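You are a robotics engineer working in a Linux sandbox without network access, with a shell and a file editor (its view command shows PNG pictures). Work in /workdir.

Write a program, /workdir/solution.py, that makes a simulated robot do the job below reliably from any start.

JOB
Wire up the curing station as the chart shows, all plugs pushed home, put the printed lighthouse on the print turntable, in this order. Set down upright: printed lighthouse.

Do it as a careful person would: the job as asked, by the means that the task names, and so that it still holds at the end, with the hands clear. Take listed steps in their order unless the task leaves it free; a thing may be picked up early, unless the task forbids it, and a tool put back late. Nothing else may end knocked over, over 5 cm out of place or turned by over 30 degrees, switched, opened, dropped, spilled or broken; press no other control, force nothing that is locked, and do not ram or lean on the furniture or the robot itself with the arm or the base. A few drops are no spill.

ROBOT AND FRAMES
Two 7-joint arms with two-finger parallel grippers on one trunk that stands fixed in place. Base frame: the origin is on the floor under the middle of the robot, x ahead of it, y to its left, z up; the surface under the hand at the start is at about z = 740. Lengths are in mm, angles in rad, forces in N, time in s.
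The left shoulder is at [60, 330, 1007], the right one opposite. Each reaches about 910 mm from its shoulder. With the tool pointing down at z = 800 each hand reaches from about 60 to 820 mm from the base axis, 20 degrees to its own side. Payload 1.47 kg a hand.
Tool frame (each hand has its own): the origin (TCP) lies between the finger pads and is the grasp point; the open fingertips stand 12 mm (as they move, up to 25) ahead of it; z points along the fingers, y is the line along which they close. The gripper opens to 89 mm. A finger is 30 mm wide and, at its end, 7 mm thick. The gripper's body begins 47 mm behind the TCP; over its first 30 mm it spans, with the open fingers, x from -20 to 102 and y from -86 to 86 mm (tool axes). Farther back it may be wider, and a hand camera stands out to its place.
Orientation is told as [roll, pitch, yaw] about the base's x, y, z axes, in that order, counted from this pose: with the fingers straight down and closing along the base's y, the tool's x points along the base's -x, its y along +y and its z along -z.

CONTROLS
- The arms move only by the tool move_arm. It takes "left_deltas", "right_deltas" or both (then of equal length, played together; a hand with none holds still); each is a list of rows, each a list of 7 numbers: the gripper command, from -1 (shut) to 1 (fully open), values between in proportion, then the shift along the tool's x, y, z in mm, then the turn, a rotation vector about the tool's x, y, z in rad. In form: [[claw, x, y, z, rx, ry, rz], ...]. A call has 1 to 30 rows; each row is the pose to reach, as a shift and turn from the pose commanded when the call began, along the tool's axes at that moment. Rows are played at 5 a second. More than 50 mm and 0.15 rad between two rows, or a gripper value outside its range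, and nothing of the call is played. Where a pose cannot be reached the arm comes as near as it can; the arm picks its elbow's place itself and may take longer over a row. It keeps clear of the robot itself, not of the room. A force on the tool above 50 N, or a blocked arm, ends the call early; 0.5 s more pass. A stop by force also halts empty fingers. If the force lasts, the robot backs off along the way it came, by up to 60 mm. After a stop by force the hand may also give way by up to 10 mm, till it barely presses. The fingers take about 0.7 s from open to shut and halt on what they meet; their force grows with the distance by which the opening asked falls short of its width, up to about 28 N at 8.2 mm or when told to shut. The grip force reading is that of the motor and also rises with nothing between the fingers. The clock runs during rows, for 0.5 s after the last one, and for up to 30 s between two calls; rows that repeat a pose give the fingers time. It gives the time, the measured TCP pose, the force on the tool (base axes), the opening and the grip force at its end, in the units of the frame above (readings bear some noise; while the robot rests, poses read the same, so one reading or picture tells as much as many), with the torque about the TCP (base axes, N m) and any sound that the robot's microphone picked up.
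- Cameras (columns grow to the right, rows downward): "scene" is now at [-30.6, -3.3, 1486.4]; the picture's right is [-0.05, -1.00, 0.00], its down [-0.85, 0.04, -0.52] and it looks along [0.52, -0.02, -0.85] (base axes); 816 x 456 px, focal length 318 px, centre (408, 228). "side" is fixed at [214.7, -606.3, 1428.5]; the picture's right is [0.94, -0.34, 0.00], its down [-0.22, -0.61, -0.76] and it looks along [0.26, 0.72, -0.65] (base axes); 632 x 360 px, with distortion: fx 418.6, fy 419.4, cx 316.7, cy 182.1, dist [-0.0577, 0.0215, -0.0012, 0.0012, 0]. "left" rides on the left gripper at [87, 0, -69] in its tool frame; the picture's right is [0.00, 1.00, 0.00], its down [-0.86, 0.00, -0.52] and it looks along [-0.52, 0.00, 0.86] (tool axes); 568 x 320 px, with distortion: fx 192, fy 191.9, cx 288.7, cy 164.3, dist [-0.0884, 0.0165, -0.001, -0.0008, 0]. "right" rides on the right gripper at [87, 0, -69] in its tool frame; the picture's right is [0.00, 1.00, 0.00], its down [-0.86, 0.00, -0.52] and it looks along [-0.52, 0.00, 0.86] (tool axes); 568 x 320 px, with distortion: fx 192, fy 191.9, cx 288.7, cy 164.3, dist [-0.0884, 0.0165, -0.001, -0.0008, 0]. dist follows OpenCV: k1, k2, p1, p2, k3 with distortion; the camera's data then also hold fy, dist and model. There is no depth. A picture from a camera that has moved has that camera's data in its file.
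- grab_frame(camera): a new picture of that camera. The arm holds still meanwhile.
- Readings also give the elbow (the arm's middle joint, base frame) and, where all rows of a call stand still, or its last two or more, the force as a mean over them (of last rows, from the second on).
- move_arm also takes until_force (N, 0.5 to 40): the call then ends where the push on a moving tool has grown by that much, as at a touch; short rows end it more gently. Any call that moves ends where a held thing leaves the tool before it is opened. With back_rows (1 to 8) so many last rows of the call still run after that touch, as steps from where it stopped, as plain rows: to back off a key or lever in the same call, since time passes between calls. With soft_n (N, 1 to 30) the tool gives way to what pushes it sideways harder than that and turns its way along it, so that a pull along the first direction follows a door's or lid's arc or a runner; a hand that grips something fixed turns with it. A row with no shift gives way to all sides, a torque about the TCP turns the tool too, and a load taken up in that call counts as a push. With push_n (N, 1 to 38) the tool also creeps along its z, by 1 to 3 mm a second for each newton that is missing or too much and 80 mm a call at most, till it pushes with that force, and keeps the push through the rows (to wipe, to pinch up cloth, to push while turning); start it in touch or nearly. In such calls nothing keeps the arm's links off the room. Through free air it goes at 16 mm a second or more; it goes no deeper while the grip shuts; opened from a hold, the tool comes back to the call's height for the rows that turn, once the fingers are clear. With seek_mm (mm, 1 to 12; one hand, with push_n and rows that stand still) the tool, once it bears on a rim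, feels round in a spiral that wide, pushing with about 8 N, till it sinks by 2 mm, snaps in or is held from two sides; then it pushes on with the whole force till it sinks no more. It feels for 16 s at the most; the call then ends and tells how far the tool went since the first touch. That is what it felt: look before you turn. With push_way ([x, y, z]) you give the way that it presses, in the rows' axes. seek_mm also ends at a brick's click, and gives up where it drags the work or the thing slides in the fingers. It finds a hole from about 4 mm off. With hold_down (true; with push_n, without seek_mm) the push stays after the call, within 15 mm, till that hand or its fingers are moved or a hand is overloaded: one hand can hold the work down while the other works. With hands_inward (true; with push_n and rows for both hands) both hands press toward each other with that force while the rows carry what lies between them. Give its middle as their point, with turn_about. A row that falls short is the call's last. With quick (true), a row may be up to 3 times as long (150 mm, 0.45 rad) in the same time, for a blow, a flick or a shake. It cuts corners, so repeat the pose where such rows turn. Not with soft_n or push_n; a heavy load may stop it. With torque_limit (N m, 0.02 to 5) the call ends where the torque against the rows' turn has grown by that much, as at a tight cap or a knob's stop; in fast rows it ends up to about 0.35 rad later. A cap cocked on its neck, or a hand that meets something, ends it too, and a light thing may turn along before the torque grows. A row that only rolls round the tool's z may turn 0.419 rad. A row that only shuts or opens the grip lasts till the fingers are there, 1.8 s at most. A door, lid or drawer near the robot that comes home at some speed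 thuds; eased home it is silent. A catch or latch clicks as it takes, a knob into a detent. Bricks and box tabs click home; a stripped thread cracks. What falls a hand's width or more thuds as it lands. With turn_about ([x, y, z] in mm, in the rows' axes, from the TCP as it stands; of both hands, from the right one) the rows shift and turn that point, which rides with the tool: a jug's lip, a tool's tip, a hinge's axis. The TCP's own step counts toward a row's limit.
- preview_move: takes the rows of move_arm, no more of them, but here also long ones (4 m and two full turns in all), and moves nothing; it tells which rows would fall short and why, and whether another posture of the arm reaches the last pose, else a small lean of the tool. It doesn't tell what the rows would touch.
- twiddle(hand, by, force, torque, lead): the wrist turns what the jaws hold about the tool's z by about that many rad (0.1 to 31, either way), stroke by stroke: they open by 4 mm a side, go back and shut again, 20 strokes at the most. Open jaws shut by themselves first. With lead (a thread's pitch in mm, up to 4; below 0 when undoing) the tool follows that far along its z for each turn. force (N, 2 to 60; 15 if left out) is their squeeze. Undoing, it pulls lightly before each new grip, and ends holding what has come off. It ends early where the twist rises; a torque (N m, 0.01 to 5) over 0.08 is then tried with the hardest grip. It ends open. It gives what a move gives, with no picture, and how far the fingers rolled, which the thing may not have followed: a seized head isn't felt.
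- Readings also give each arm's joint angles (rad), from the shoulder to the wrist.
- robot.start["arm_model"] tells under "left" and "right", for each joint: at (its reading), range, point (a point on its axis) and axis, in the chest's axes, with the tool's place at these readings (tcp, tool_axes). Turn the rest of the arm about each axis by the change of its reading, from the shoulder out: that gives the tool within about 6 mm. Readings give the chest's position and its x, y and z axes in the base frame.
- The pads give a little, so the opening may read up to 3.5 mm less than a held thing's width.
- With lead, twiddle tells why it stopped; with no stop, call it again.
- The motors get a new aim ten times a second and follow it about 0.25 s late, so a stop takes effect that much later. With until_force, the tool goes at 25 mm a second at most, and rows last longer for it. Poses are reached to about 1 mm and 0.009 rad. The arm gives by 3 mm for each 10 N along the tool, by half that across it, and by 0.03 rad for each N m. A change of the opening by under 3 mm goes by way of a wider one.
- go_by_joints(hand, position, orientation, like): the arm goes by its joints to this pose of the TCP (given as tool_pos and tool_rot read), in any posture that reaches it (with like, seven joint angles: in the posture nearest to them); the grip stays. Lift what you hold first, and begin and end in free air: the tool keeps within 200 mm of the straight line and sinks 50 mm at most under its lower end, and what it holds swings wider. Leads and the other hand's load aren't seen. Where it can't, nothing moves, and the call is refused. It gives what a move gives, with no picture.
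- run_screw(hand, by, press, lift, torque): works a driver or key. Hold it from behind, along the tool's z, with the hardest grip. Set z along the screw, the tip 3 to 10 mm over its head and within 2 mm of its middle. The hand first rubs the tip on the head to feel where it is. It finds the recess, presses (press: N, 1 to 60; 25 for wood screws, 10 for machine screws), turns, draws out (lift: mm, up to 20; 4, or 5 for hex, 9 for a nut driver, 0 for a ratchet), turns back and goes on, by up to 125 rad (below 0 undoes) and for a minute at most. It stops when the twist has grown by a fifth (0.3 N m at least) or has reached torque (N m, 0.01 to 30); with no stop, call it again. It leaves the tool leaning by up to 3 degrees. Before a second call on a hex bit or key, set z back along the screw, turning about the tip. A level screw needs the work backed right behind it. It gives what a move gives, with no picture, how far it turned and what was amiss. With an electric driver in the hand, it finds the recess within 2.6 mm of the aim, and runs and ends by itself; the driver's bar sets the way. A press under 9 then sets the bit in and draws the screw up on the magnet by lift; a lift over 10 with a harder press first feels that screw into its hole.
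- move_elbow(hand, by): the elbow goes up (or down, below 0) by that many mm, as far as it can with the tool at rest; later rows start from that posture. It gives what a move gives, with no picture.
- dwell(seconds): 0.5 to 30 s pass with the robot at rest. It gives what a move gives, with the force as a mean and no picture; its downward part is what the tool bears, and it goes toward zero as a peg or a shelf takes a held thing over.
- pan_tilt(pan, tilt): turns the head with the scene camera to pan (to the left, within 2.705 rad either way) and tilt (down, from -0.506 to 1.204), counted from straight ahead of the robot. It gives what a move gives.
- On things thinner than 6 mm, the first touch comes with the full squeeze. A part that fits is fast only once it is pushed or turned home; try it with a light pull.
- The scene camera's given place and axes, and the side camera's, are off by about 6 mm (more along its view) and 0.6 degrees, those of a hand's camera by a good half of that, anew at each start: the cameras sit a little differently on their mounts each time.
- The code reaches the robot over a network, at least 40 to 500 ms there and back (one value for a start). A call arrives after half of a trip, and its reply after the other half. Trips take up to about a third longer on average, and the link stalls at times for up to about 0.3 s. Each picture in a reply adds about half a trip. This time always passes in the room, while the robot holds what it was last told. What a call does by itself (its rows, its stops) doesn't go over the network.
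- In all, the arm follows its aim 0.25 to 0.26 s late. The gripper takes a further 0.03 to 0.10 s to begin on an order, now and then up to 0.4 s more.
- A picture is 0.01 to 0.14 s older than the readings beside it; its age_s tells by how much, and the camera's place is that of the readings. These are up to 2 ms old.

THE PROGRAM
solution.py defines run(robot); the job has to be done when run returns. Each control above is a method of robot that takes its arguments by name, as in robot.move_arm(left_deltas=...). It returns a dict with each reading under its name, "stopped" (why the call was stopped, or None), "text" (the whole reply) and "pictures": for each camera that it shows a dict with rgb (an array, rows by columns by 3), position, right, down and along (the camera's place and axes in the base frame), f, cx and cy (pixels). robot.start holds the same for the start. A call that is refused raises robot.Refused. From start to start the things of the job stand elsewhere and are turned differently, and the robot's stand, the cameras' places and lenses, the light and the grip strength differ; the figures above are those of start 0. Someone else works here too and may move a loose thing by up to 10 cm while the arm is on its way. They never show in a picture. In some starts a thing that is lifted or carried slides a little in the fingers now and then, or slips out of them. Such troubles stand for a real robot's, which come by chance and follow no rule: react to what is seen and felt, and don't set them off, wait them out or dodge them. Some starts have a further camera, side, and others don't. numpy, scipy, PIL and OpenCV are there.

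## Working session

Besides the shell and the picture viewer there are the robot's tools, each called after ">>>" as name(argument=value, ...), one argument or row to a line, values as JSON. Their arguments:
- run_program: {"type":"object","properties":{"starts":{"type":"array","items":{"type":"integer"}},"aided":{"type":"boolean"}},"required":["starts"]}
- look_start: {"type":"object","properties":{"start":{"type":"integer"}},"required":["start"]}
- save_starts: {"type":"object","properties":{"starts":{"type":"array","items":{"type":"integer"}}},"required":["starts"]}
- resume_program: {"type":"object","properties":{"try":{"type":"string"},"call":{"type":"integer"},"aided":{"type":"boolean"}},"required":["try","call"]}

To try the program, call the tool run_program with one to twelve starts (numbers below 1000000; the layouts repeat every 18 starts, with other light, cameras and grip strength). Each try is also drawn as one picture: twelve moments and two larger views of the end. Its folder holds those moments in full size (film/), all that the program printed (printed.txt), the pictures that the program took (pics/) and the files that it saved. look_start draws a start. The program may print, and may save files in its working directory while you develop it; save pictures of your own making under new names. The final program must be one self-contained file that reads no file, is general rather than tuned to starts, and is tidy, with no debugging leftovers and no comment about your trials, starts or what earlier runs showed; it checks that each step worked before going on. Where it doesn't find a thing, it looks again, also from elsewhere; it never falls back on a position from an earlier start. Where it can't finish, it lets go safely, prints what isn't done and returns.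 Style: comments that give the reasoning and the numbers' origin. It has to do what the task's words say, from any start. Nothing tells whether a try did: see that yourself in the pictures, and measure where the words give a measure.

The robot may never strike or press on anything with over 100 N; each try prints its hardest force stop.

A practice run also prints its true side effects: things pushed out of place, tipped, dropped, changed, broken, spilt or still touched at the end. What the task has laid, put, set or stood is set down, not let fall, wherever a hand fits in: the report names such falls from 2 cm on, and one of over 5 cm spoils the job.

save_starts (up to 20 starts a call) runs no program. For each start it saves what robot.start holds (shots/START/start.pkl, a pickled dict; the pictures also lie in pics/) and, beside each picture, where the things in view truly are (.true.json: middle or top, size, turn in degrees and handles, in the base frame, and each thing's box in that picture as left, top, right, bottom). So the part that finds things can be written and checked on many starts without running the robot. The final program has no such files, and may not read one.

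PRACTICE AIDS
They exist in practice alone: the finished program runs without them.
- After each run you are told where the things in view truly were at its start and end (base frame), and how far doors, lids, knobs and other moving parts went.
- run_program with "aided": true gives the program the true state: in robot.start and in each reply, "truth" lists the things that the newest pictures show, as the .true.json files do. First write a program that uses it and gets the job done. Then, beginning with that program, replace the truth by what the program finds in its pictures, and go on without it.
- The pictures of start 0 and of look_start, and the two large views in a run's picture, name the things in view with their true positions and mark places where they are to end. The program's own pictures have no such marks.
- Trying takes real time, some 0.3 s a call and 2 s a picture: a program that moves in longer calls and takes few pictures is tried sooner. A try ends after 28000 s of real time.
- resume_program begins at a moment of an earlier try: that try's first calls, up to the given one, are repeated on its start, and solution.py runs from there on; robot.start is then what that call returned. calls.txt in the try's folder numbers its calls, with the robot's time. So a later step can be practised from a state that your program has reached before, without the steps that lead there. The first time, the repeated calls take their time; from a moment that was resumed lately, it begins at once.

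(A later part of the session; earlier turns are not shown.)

>>> run_program(
  starts=[372,373,374,375,376,377,378,379,380,381,382,383],
)

```text
start 372: the program ran to its end; ended at 792 s after 422 calls; force stops 0; side effects: none; picture: runs/037_start372/film.png
truly, at the start (base frame, mm): red lead middle [416.0, 139.0, 744.0]; red plug middle [522.0, 195.0, 747.0], turned -75.0 degrees; red plug middle [537.0, 132.0, 747.0], turned -79.0 degrees; green lead middle [471.0, -97.0, 743.0]; green plug middle [591.0, -107.0, 747.0], turned -111.0 degrees; green plug middle [568.0, -169.0, 747.0], turned -111.0 degrees; blue lead middle [304.0, 246.0, 741.0]; blue plug middle [424.0, 261.0, 747.0], turned -99.0 degrees; blue plug middle [413.0, 196.0, 747.0], turned -99.0 degrees; yellow lead middle [432.0, 67.0, 744.0]; yellow plug middle [552.0, 75.0, 747.0], turned -100.0 degrees; yellow plug middle [539.0, 10.0, 747.0], turned -102.0 degrees; printed lighthouse middle [480.0, 423.0, 770.0], turned 152.0 degrees; print turntable top [675.0, -55.0, 816.0], turned -90.0 degrees; enamel pot middle [378.0, 580.0, 761.0], turned -90.0 degrees; red tape gun middle [562.0, 599.0, 769.0], turned 10.0 degrees
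truly, at the end (base frame, mm): red lead middle [517.0, 292.0, 757.0]; red plug middle [619.0, 405.0, 776.0], turned -90.0 degrees; red plug middle [619.0, 184.0, 776.0], turned -90.0 degrees; green lead middle [512.0, 40.0, 759.0]; green plug middle [619.0, 138.0, 776.0], turned -90.0 degrees; green plug middle [618.0, -55.0, 777.0], turned -90.0 degrees; blue lead middle [513.0, 187.0, 756.0]; blue plug middle [619.0, 285.0, 776.0], turned -90.0 degrees; blue plug middle [619.0, 92.0, 776.0], turned -90.0 degrees; yellow lead middle [517.0, -66.0, 760.0]; yellow plug middle [619.0, -175.0, 776.0], turned 90.0 degrees; yellow plug middle [619.0, 46.0, 776.0], turned 90.0 degrees; printed lighthouse middle [676.0, -55.0, 846.0], turned 125.0 degrees; print turntable top [675.0, -55.0, 816.0], turned -90.0 degrees; short mould wall middle [419.0, -345.0, 773.0], turned -90.0 degrees; short mould wall middle [465.0, -345.0, 773.0], turned -90.0 degrees
Done: all plugs are home, and the lighthouse stands on the turntable.

start 373: the program ran to its end; ended at 764 s after 383 calls; force stops 0; side effects: none; picture: runs/037_start373/film.png
truly, at the start (base frame, mm): red lead middle [352.0, -30.0, 743.0]; red plug middle [444.0, 48.0, 747.0], turned -65.0 degrees; red plug middle [471.0, -11.0, 747.0], turned -65.0 degrees; green lead middle [344.0, -249.0, 744.0]; green plug middle [464.0, -264.0, 747.0], turned -113.0 degrees; green plug middle [438.0, -325.0, 747.0], turned -113.0 degrees; blue lead middle [343.0, 157.0, 743.0]; blue plug middle [460.0, 185.0, 747.0], turned -92.0 degrees; blue plug middle [457.0, 119.0, 747.0], turned -92.0 degrees; yellow lead middle [393.0, -211.0, 743.0]; yellow plug middle [496.0, -147.0, 747.0],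 turned -76.0 degrees; yellow plug middle [513.0, -211.0, 747.0], turned -76.0 degrees; printed lighthouse middle [349.0, 69.0, 770.0], turned -111.0 degrees; print turntable top [576.0, -255.0, 816.0], turned -90.0 degrees; long mould wall middle [457.0, -545.0, 773.0], turned -90.0 degrees; long mould wall middle [411.0, -545.0, 773.0], turned -90.0 degrees
truly, at the end (base frame, mm): red lead middle [417.0, 93.0, 757.0]; red plug middle [519.0, 205.0, 776.0], turned -90.0 degrees; red plug middle [519.0, -16.0, 776.0], turned -90.0 degrees; green lead middle [413.0, -156.0, 756.0]; green plug middle [519.0, -62.0, 776.0], turned -90.0 degrees; green plug middle [519.0, -255.0, 776.0], turned -90.0 degrees; blue lead middle [412.0, -10.0, 758.0]; blue plug middle [519.0, 85.0, 776.0], turned -90.0 degrees; blue plug middle [519.0, -108.0, 776.0], turned -90.0 degrees; yellow lead middle [417.0, -266.0, 757.0]; yellow plug middle [519.0, -154.0, 776.0], turned -90.0 degrees; yellow plug middle [519.0, -375.0, 776.0], turned -90.0 degrees; printed lighthouse middle [576.0, -255.0, 846.0], turned -47.0 degrees; print turntable top [576.0, -255.0, 816.0], turned -90.0 degrees; enamel pot middle [278.0, 380.0, 761.0], turned -90.0 degrees; enamel pot middle [273.0, 460.0, 761.0], turned -90.0 degrees
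Done: all plugs are home, and the lighthouse stands on the turntable.

start 374: the program ran to its end; ended at 893 s after 374 calls; force stops 0; side effects: none; picture: runs/037_start374/film.png
truly, at the start (base frame, mm): red lead middle [349.0, 6.0, 743.0]; red plug middle [465.0, 40.0, 747.0], turned -89.0 degrees; red plug middle [466.0, -26.0, 747.0], turned -89.0 degrees; green lead middle [348.0, -214.0, 743.0]; green plug middle [465.0, -243.0, 747.0], turned -120.0 degrees; green plug middle [432.0, -300.0, 747.0], turned -120.0 degrees; blue lead middle [359.0, 117.0, 743.0]; blue plug middle [432.0, 213.0, 747.0], turned -53.0 degrees; blue plug middle [471.0, 160.0, 747.0], turned -53.0 degrees; yellow lead middle [321.0, -92.0, 743.0]; yellow plug middle [439.0, -120.0, 747.0], turned -119.0 degrees; yellow plug middle [406.0, -178.0, 747.0], turned -119.0 degrees; printed lighthouse middle [429.0, 286.0, 770.0], turned -128.0 degrees; print turntable top [576.0, -205.0, 816.0], turned -90.0 degrees; red tape gun middle [462.0, 449.0, 769.0], turned 10.0 degrees; enamel pot middle [278.0, 430.0, 761.0], turned -90.0 degrees
truly, at the end (base frame, mm): red lead middle [416.0, 145.0, 761.0]; red plug middle [519.0, 255.0, 776.0], turned -90.0 degrees; red plug middle [519.0, 34.0, 776.0], turned 139.0 degrees; green lead middle [413.0, -106.0, 757.0]; green plug middle [518.0, -12.0, 776.0], turned -90.0 degrees; green plug middle [519.0, -205.0, 776.0], turned -90.0 degrees; blue lead middle [413.0, 41.0, 757.0]; blue plug middle [519.0, 135.0, 776.0], turned -90.0 degrees; blue plug middle [519.0, -58.0, 776.0], turned -90.0 degrees; yellow lead middle [417.0, -213.0, 757.0]; yellow plug middle [519.0, -104.0, 776.0], turned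 -90.0 degrees; yellow plug middle [519.0, -325.0, 776.0], turned -90.0 degrees; printed lighthouse middle [575.0, -204.0, 846.0], turned 158.0 degrees; print turntable top [576.0, -205.0, 816.0], turned -90.0 degrees; short mould wall middle [319.0, -495.0, 773.0], turned -90.0 degrees; short mould wall middle [365.0, -495.0, 773.0], turned -90.0 degrees
Trying anew: the lighthouse is no longer where it was.
Done: all plugs are home, and the lighthouse stands on the turntable.

start 375: the program ran to its end; ended at 780 s after 419 calls; force stops 0; side effects: none; picture: runs/037_start375/film.png
truly, at the start (base frame, mm): red lead middle [360.0, 147.0, 743.0]; red plug middle [479.0, 165.0, 747.0], turned -97.0 degrees; red plug middle [471.0, 100.0, 747.0], turned -97.0 degrees; green lead middle [329.0, -166.0, 743.0]; green plug middle [450.0, -163.0, 747.0], turned -105.0 degrees; green plug middle [433.0, -227.0, 747.0], turned -105.0 degrees; blue lead middle [358.0, 314.0, 743.0]; blue plug middle [479.0, 314.0, 747.0], turned -106.0 degrees; blue plug middle [461.0, 250.0, 747.0], turned -106.0 degrees; yellow lead middle [367.0, -20.0, 743.0]; yellow plug middle [487.0, -28.0, 747.0], turned -109.0 degrees; yellow plug middle [465.0, -90.0, 747.0], turned -109.0 degrees; printed lighthouse middle [344.0, 415.0, 770.0], turned -93.0 degrees; print turntable top [576.0, -105.0, 816.0], turned -90.0 degrees; long mould wall middle [457.0, -395.0, 773.0], turned -90.0 degrees; long mould wall middle [411.0, -395.0, 773.0], turned -90.0 degrees
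truly, at the end (base frame, mm): red lead middle [416.0, 244.0, 757.0]; red plug middle [519.0, 355.0, 775.0], turned -90.0 degrees; red plug middle [519.0, 134.0, 776.0], turned -90.0 degrees; green lead middle [413.0, -6.0, 757.0]; green plug middle [519.0, 88.0, 776.0], turned -90.0 degrees; green plug middle [519.0, -105.0, 776.0], turned -90.0 degrees; blue lead middle [413.0, 140.0, 756.0]; blue plug middle [519.0, 235.0, 775.0], turned -90.0 degrees; blue plug middle [519.0, 42.0, 776.0], turned -90.0 degrees; yellow lead middle [417.0, -113.0, 756.0]; yellow plug middle [519.0, -4.0, 776.0], turned -90.0 degrees; yellow plug middle [519.0, -225.0, 776.0], turned -90.0 degrees; printed lighthouse middle [574.0, -105.0, 846.0], turned -94.0 degrees; print turntable top [576.0, -105.0, 816.0], turned -90.0 degrees; short mould wall middle [319.0, -395.0, 773.0], turned -90.0 degrees; short mould wall middle [365.0, -395.0, 773.0], turned -90.0 degrees
Pushing the red plug home again.
Done: all plugs are home, and the lighthouse stands on the turntable.

start 376: the program ran to its end; ended at 750 s after 404 calls; force stops 0; side effects: none; picture: runs/037_start376/film.png
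truly, at the start (base frame, mm): red lead middle [494.0, 86.0, 744.0]; red plug middle [619.0, 89.0, 747.0], turned -104.0 degrees; red plug middle [594.0, 26.0, 747.0], turned -101.0 degrees; green lead middle [508.0, -291.0, 743.0]; green plug middle [627.0, -275.0, 747.0], turned -98.0 degrees; green plug middle [618.0, -340.0, 747.0], turned -98.0 degrees; blue lead middle [482.0, 124.0, 744.0]; blue plug middle [573.0, 202.0, 747.0], turned -65.0 degrees; blue plug middle [602.0, 143.0, 747.0], turned -67.0 degrees; yellow lead middle [459.0, -109.0, 743.0]; yellow plug middle [579.0, -116.0, 747.0], turned -109.0 degrees; yellow plug middle [558.0, -178.0, 747.0], turned -109.0 degrees; printed lighthouse middle [610.0, 309.0, 770.0], turned -7.0 degrees; print turntable top [726.0, -205.0, 816.0], turned -90.0 degrees; enamel pot middle [428.0, 430.0, 761.0], turned -90.0 degrees
truly, at the end (base frame, mm): red lead middle [567.0, 144.0, 756.0]; red plug middle [668.0, 255.0, 775.0], turned -90.0 degrees; red plug middle [669.0, 34.0, 776.0], turned -90.0 degrees; green lead middle [562.0, -106.0, 756.0]; green plug middle [669.0, -12.0, 775.0], turned -90.0 degrees; green plug middle [669.0, -205.0, 775.0], turned -90.0 degrees; blue lead middle [563.0, 37.0, 756.0]; blue plug middle [669.0, 135.0, 776.0], turned -90.0 degrees; blue plug middle [669.0, -58.0, 776.0], turned -90.0 degrees; yellow lead middle [567.0, -213.0, 756.0]; yellow plug middle [669.0, -104.0, 776.0], turned -90.0 degrees; yellow plug middle [669.0, -325.0, 776.0], turned -90.0 degrees; printed lighthouse middle [725.0, -204.0, 846.0], turned 15.0 degrees; print turntable top [726.0, -205.0, 816.0], turned -90.0 degrees; enamel pot middle [428.0, 430.0, 761.0], turned -90.0 degrees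; enamel pot middle [423.0, 510.0, 761.0], turned -90.0 degrees
Pushing the green plug home again.
Pushing the green plug home again.
Done: all plugs are home, and the lighthouse stands on the turntable.

start 377: the program ran to its end; ended at 929 s after 418 calls; force stops 0; side effects: none; picture: runs/037_start377/film.png
truly, at the start (base frame, mm): red lead middle [352.0, -14.0, 744.0]; red plug middle [442.0, 66.0, 747.0], turned -66.0 degrees; red plug middle [472.0, 6.0, 747.0], turned -65.0 degrees; green lead middle [321.0, -231.0, 743.0]; green plug middle [441.0, -229.0, 747.0], turned -105.0 degrees; green plug middle [424.0, -293.0, 747.0], turned -105.0 degrees; blue lead middle [331.0, 218.0, 743.0]; blue plug middle [456.0, 239.0, 747.0], turned -117.0 degrees; blue plug middle [426.0, 180.0, 747.0], turned -117.0 degrees; yellow lead middle [353.0, -67.0, 744.0]; yellow plug middle [474.0, -58.0, 747.0], turned -102.0 degrees; yellow plug middle [460.0, -121.0, 747.0], turned -97.0 degrees; printed lighthouse middle [275.0, 253.0, 770.0], turned 103.0 degrees; print turntable top [576.0, -205.0, 816.0], turned -90.0 degrees
truly, at the end (base frame, mm): red lead middle [417.0, 143.0, 756.0]; red plug middle [519.0, 255.0, 776.0], turned -90.0 degrees; red plug middle [519.0, 34.0, 776.0], turned -90.0 degrees; green lead middle [412.0, -108.0, 760.0]; green plug middle [519.0, -12.0, 776.0], turned -90.0 degrees; green plug middle [519.0, -205.0, 776.0], turned -90.0 degrees; blue lead middle [416.0, 54.0, 758.0]; blue plug middle [519.0, -58.0, 776.0], turned 90.0 degrees; blue plug middle [518.0, 135.0, 775.0], turned 90.0 degrees; yellow lead middle [419.0, -218.0, 758.0]; yellow plug middle [519.0, -104.0, 776.0],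 turned 90.0 degrees; yellow plug middle [519.0, -325.0, 776.0], turned -90.0 degrees; printed lighthouse middle [575.0, -205.0, 846.0], turned 38.0 degrees; print turntable top [576.0, -205.0, 816.0], turned -90.0 degrees; short mould wall middle [319.0, -495.0, 773.0], turned -90.0 degrees; short mould wall middle [365.0, -495.0, 773.0], turned -90.0 degrees
Done: all plugs are home, and the lighthouse stands on the turntable.

start 378: the program ran to its end; ended at 668 s after 373 calls; force stops 0; side effects: none; picture: runs/037_start378/film.png
truly, at the start (base frame, mm): red lead middle [275.0, -8.0, 742.0]; red plug middle [391.0, 28.0, 747.0], turned -89.0 degrees; red plug middle [392.0, -38.0, 747.0], turned -89.0 degrees; green lead middle [388.0, -211.0, 743.0]; green plug middle [490.0, -146.0, 747.0], turned -74.0 degrees; green plug middle [509.0, -210.0, 747.0], turned -74.0 degrees; blue lead middle [364.0, 203.0, 743.0]; blue plug middle [465.0, 269.0, 747.0], turned -72.0 degrees; blue plug middle [485.0, 206.0, 747.0], turned -72.0 degrees; yellow lead middle [415.0, -64.0, 745.0]; yellow plug middle [529.0, -29.0, 747.0], turned -89.0 degrees; yellow plug middle [531.0, -95.0, 747.0], turned -89.0 degrees; printed lighthouse middle [326.0, 312.0, 770.0], turned -150.0 degrees; print turntable top [626.0, -155.0, 816.0], turned -90.0 degrees; short mould wall middle [415.0, -445.0, 773.0], turned -90.0 degrees; long mould wall middle [461.0, -445.0, 773.0], turned -90.0 degrees
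truly, at the end (base frame, mm): red lead middle [466.0, 193.0, 758.0]; red plug middle [569.0, 305.0, 776.0], turned -90.0 degrees; red plug middle [569.0, 84.0, 776.0], turned -90.0 degrees; green lead middle [463.0, -55.0, 756.0]; green plug middle [569.0, 38.0, 776.0], turned -90.0 degrees; green plug middle [569.0, -155.0, 776.0], turned -90.0 degrees; blue lead middle [463.0, 90.0, 755.0]; blue plug middle [569.0, 185.0, 776.0], turned -90.0 degrees; blue plug middle [569.0, -8.0, 776.0], turned -90.0 degrees; yellow lead middle [467.0, -167.0, 756.0]; yellow plug middle [569.0, -54.0, 776.0], turned -90.0 degrees; yellow plug middle [569.0, -275.0, 776.0], turned -90.0 degrees; printed lighthouse middle [627.0, -153.0, 846.0], turned 161.0 degrees; print turntable top [626.0, -155.0, 816.0], turned -90.0 degrees; short mould wall middle [369.0, -445.0, 773.0], turned -90.0 degrees; short mould wall middle [415.0, -445.0, 773.0], turned -90.0 degrees
Done: all plugs are home, and the lighthouse stands on the turntable.

start 379: the program ran to its end; ended at 972 s after 383 calls; force stops 0; side effects: none; picture: runs/037_start379/film.png
truly, at the start (base frame, mm): red lead middle [423.0, 17.0, 744.0]; red plug middle [514.0, 78.0, 747.0], turned -57.0 degrees; red plug middle [549.0, 23.0, 747.0], turned -57.0 degrees; green lead middle [379.0, -183.0, 743.0]; green plug middle [500.0, -179.0, 747.0], turned -104.0 degrees; green plug middle [484.0, -243.0, 747.0], turned -104.0 degrees; blue lead middle [287.0, 150.0, 743.0]; blue plug middle [397.0, 198.0, 747.0], turned -82.0 degrees; blue plug middle [406.0, 133.0, 747.0], turned -82.0 degrees; yellow lead middle [364.0, -1.0, 743.0]; yellow plug middle [483.0, -20.0, 747.0],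 turned -115.0 degrees; yellow plug middle [455.0, -80.0, 747.0], turned -115.0 degrees; printed lighthouse middle [501.0, 272.0, 770.0], turned -73.0 degrees; print turntable top [626.0, -205.0, 816.0], turned -90.0 degrees; enamel pot middle [328.0, 430.0, 761.0], turned -90.0 degrees; short mould wall middle [415.0, -495.0, 773.0], turned -90.0 degrees
truly, at the end (base frame, mm): red lead middle [469.0, 154.0, 756.0]; red plug middle [568.0, 255.0, 776.0], turned -90.0 degrees; red plug middle [569.0, 34.0, 776.0], turned -90.0 degrees; green lead middle [463.0, -106.0, 756.0]; green plug middle [569.0, -12.0, 776.0], turned -90.0 degrees; green plug middle [569.0, -205.0, 776.0], turned -90.0 degrees; blue lead middle [462.0, 40.0, 758.0]; blue plug middle [569.0, 135.0, 776.0], turned -90.0 degrees; blue plug middle [569.0, -58.0, 776.0], turned -90.0 degrees; yellow lead middle [467.0, -213.0, 757.0]; yellow plug middle [569.0, -104.0, 776.0], turned -90.0 degrees; yellow plug middle [569.0, -325.0, 776.0], turned -90.0 degrees; printed lighthouse middle [626.0, -203.0, 846.0], turned -85.0 degrees; print turntable top [626.0, -205.0, 816.0], turned -90.0 degrees; enamel pot middle [328.0, 430.0, 761.0], turned -90.0 degrees; short mould wall middle [369.0, -495.0, 773.0], turned -90.0 degrees
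Done: all plugs are home, and the lighthouse stands on the turntable.

start 380: the program ran to its end; ended at 734 s after 404 calls; force stops 0; side effects: none; picture: runs/037_start380/film.png
truly, at the start (base frame, mm): red lead middle [469.0, 67.0, 743.0]; red plug middle [580.0, 115.0, 747.0], turned -83.0 degrees; red plug middle [588.0, 49.0, 747.0], turned -83.0 degrees; green lead middle [463.0, -260.0, 743.0]; green plug middle [569.0, -202.0, 747.0], turned -72.0 degrees; green plug middle [583.0, -266.0, 747.0], turned -78.0 degrees; blue lead middle [395.0, 233.0, 743.0]; blue plug middle [511.0, 200.0, 747.0], turned -122.0 degrees; blue plug middle [476.0, 144.0, 747.0], turned -122.0 degrees; yellow lead middle [509.0, -167.0, 743.0]; yellow plug middle [604.0, -94.0, 747.0], turned -67.0 degrees; yellow plug middle [629.0, -154.0, 747.0], turned -67.0 degrees; printed lighthouse middle [571.0, 322.0, 770.0], turned 19.0 degrees; print turntable top [726.0, -205.0, 816.0], turned -90.0 degrees; short mould wall middle [469.0, -495.0, 773.0], turned -90.0 degrees; short mould wall middle [515.0, -495.0, 773.0], turned -90.0 degrees
truly, at the end (base frame, mm): red lead middle [567.0, 143.0, 757.0]; red plug middle [669.0, 255.0, 776.0], turned -90.0 degrees; red plug middle [669.0, 34.0, 776.0], turned -90.0 degrees; green lead middle [563.0, -106.0, 757.0]; green plug middle [669.0, -12.0, 776.0], turned -90.0 degrees; green plug middle [669.0, -205.0, 776.0], turned -90.0 degrees; blue lead middle [562.0, 41.0, 758.0]; blue plug middle [669.0, 135.0, 776.0], turned -90.0 degrees; blue plug middle [669.0, -58.0, 776.0], turned -90.0 degrees; yellow lead middle [567.0, -213.0, 756.0]; yellow plug middle [669.0, -104.0, 776.0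], turned -90.0 degrees; yellow plug middle [669.0, -325.0, 776.0], turned -90.0 degrees; printed lighthouse middle [727.0, -204.0, 846.0], turned 23.0 degrees; print turntable top [726.0, -205.0, 816.0], turned -90.0 degrees; enamel pot middle [428.0, 430.0, 761.0], turned -90.0 degrees; enamel pot middle [423.0, 510.0, 761.0], turned -90.0 degrees
Trying anew: the lighthouse is no longer where it was.
Pushing the yellow plug home again.
Done: all plugs are home, and the lighthouse stands on the turntable.

start 381: the program ran to its end; ended at 714 s after 370 calls; force stops 0; side effects: none; picture: runs/037_start381/film.png
truly, at the start (base frame, mm): red lead middle [245.0, -39.0, 743.0]; red plug middle [366.0, -46.0, 747.0], turned -109.0 degrees; red plug middle [344.0, -108.0, 747.0], turned -109.0 degrees; green lead middle [288.0, -253.0, 743.0]; green plug middle [397.0, -203.0, 747.0], turned -81.0 degrees; green plug middle [407.0, -268.0, 747.0], turned -81.0 degrees; blue lead middle [345.0, 127.0, 743.0]; blue plug middle [449.0, 190.0, 747.0], turned -74.0 degrees; blue plug middle [466.0, 127.0, 747.0], turned -74.0 degrees; yellow lead middle [347.0, -96.0, 743.0]; yellow plug middle [460.0, -55.0, 747.0], turned -86.0 degrees; yellow plug middle [465.0, -121.0, 747.0], turned -86.0 degrees; printed lighthouse middle [368.0, 257.0, 770.0], turned 126.0 degrees; print turntable top [576.0, -205.0, 816.0], turned -90.0 degrees; long mould wall middle [411.0, -495.0, 773.0], turned -90.0 degrees; long mould wall middle [457.0, -495.0, 773.0], turned -90.0 degrees
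truly, at the end (base frame, mm): red lead middle [416.0, 146.0, 758.0]; red plug middle [519.0, 255.0, 776.0], turned -90.0 degrees; red plug middle [519.0, 34.0, 776.0], turned -90.0 degrees; green lead middle [413.0, -109.0, 758.0]; green plug middle [519.0, -12.0, 776.0], turned -90.0 degrees; green plug middle [519.0, -205.0, 776.0], turned -90.0 degrees; blue lead middle [413.0, 37.0, 756.0]; blue plug middle [519.0, 135.0, 776.0], turned -90.0 degrees; blue plug middle [519.0, -58.0, 776.0], turned -90.0 degrees; yellow lead middle [418.0, -214.0, 754.0]; yellow plug middle [519.0, -104.0, 776.0], turned -90.0 degrees; yellow plug middle [519.0, -325.0, 775.0], turned -90.0 degrees; printed lighthouse middle [577.0, -205.0, 846.0], turned 112.0 degrees; print turntable top [576.0, -205.0, 816.0], turned -90.0 degrees; short mould wall middle [319.0, -495.0, 773.0], turned -90.0 degrees; short mould wall middle [365.0, -495.0, 773.0], turned -90.0 degrees
Done: all plugs are home, and the lighthouse stands on the turntable.

start 382: the program ran to its end; ended at 785 s after 393 calls; force stops 0; side effects: none; picture: runs/037_start382/film.png
truly, at the start (base frame, mm): red lead middle [311.0, 103.0, 743.0]; red plug middle [429.0, 80.0, 747.0], turned -117.0 degrees; red plug middle [400.0, 21.0, 747.0], turned -117.0 degrees; green lead middle [346.0, -202.0, 743.0]; green plug middle [449.0, -141.0, 747.0], turned -75.0 degrees; green plug middle [466.0, -205.0, 747.0], turned -75.0 degrees; blue lead middle [388.0, 304.0, 743.0]; blue plug middle [503.0, 267.0, 747.0], turned -123.0 degrees; blue plug middle [467.0, 212.0, 747.0], turned -123.0 degrees; yellow lead middle [348.0, 6.0, 743.0]; yellow plug middle [469.0, -21.0, 747.0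], turned -126.0 degrees; yellow plug middle [430.0, -74.0, 747.0], turned -126.0 degrees; printed lighthouse middle [380.0, 169.0, 770.0], turned -149.0 degrees; print turntable top [576.0, -155.0, 816.0], turned -90.0 degrees; long mould wall middle [411.0, -445.0, 773.0], turned -90.0 degrees; long mould wall middle [457.0, -445.0, 773.0], turned -90.0 degrees
truly, at the end (base frame, mm): red lead middle [417.0, 193.0, 756.0]; red plug middle [519.0, 305.0, 776.0], turned -90.0 degrees; red plug middle [518.0, 84.0, 776.0], turned -90.0 degrees; green lead middle [413.0, -57.0, 757.0]; green plug middle [519.0, 38.0, 776.0], turned -89.0 degrees; green plug middle [519.0, -155.0, 776.0], turned -90.0 degrees; blue lead middle [413.0, 87.0, 757.0]; blue plug middle [519.0, 185.0, 776.0], turned -90.0 degrees; blue plug middle [519.0, -8.0, 776.0], turned -90.0 degrees; yellow lead middle [418.0, -170.0, 758.0]; yellow plug middle [518.0, -54.0, 777.0], turned -90.0 degrees; yellow plug middle [519.0, -275.0, 776.0], turned -90.0 degrees; printed lighthouse middle [575.0, -155.0, 846.0], turned -159.0 degrees; print turntable top [576.0, -155.0, 816.0], turned -90.0 degrees; short mould wall middle [319.0, -445.0, 773.0], turned -90.0 degrees; short mould wall middle [365.0, -445.0, 773.0], turned -90.0 degrees
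Done: all plugs are home, and the lighthouse stands on the turntable.

start 383: the program ran to its end; ended at 899 s after 416 calls; force stops 0; side effects: none; picture: runs/037_start383/film.png
truly, at the start (base frame, mm): red lead middle [329.0, 71.0, 744.0]; red plug middle [448.0, 81.0, 747.0], turned -100.0 degrees; red plug middle [438.0, 15.0, 747.0], turned -102.0 degrees; green lead middle [325.0, -259.0, 743.0]; green plug middle [426.0, -193.0, 747.0], turned -73.0 degrees; green plug middle [445.0, -256.0, 747.0], turned -73.0 degrees; blue lead middle [418.0, 84.0, 743.0]; blue plug middle [539.0, 90.0, 747.0], turned -103.0 degrees; blue plug middle [523.0, 26.0, 747.0], turned -103.0 degrees; yellow lead middle [344.0, -65.0, 743.0]; yellow plug middle [464.0, -69.0, 747.0], turned -108.0 degrees; yellow plug middle [444.0, -132.0, 747.0], turned -108.0 degrees; printed lighthouse middle [521.0, 274.0, 770.0], turned 170.0 degrees; print turntable top [626.0, -205.0, 816.0], turned -90.0 degrees; enamel pot middle [328.0, 430.0, 761.0], turned -90.0 degrees; red tape gun middle [512.0, 449.0, 769.0], turned 10.0 degrees
truly, at the end (base frame, mm): red lead middle [466.0, 145.0, 761.0]; red plug middle [568.0, 34.0, 777.0], turned 141.0 degrees; red plug middle [569.0, 255.0, 776.0], turned 90.0 degrees; green lead middle [463.0, -107.0, 757.0]; green plug middle [569.0, -12.0, 776.0], turned -90.0 degrees; green plug middle [569.0, -205.0, 776.0], turned -90.0 degrees; blue lead middle [464.0, 39.0, 754.0]; blue plug middle [569.0, 135.0, 776.0], turned -90.0 degrees; blue plug middle [569.0, -58.0, 776.0], turned -90.0 degrees; yellow lead middle [467.0, -216.0, 757.0]; yellow plug middle [569.0, -104.0, 776.0], turned -90.0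 degrees; yellow plug middle [569.0, -325.0, 776.0], turned -90.0 degrees; printed lighthouse middle [626.0, -205.0, 846.0], turned 88.0 degrees; print turntable top [626.0, -205.0, 816.0], turned -90.0 degrees; enamel pot middle [328.0, 430.0, 761.0], turned -90.0 degrees; short mould wall middle [369.0, -495.0, 773.0], turned -90.0 degrees
Done: all plugs are home, and the lighthouse stands on the turntable.
```

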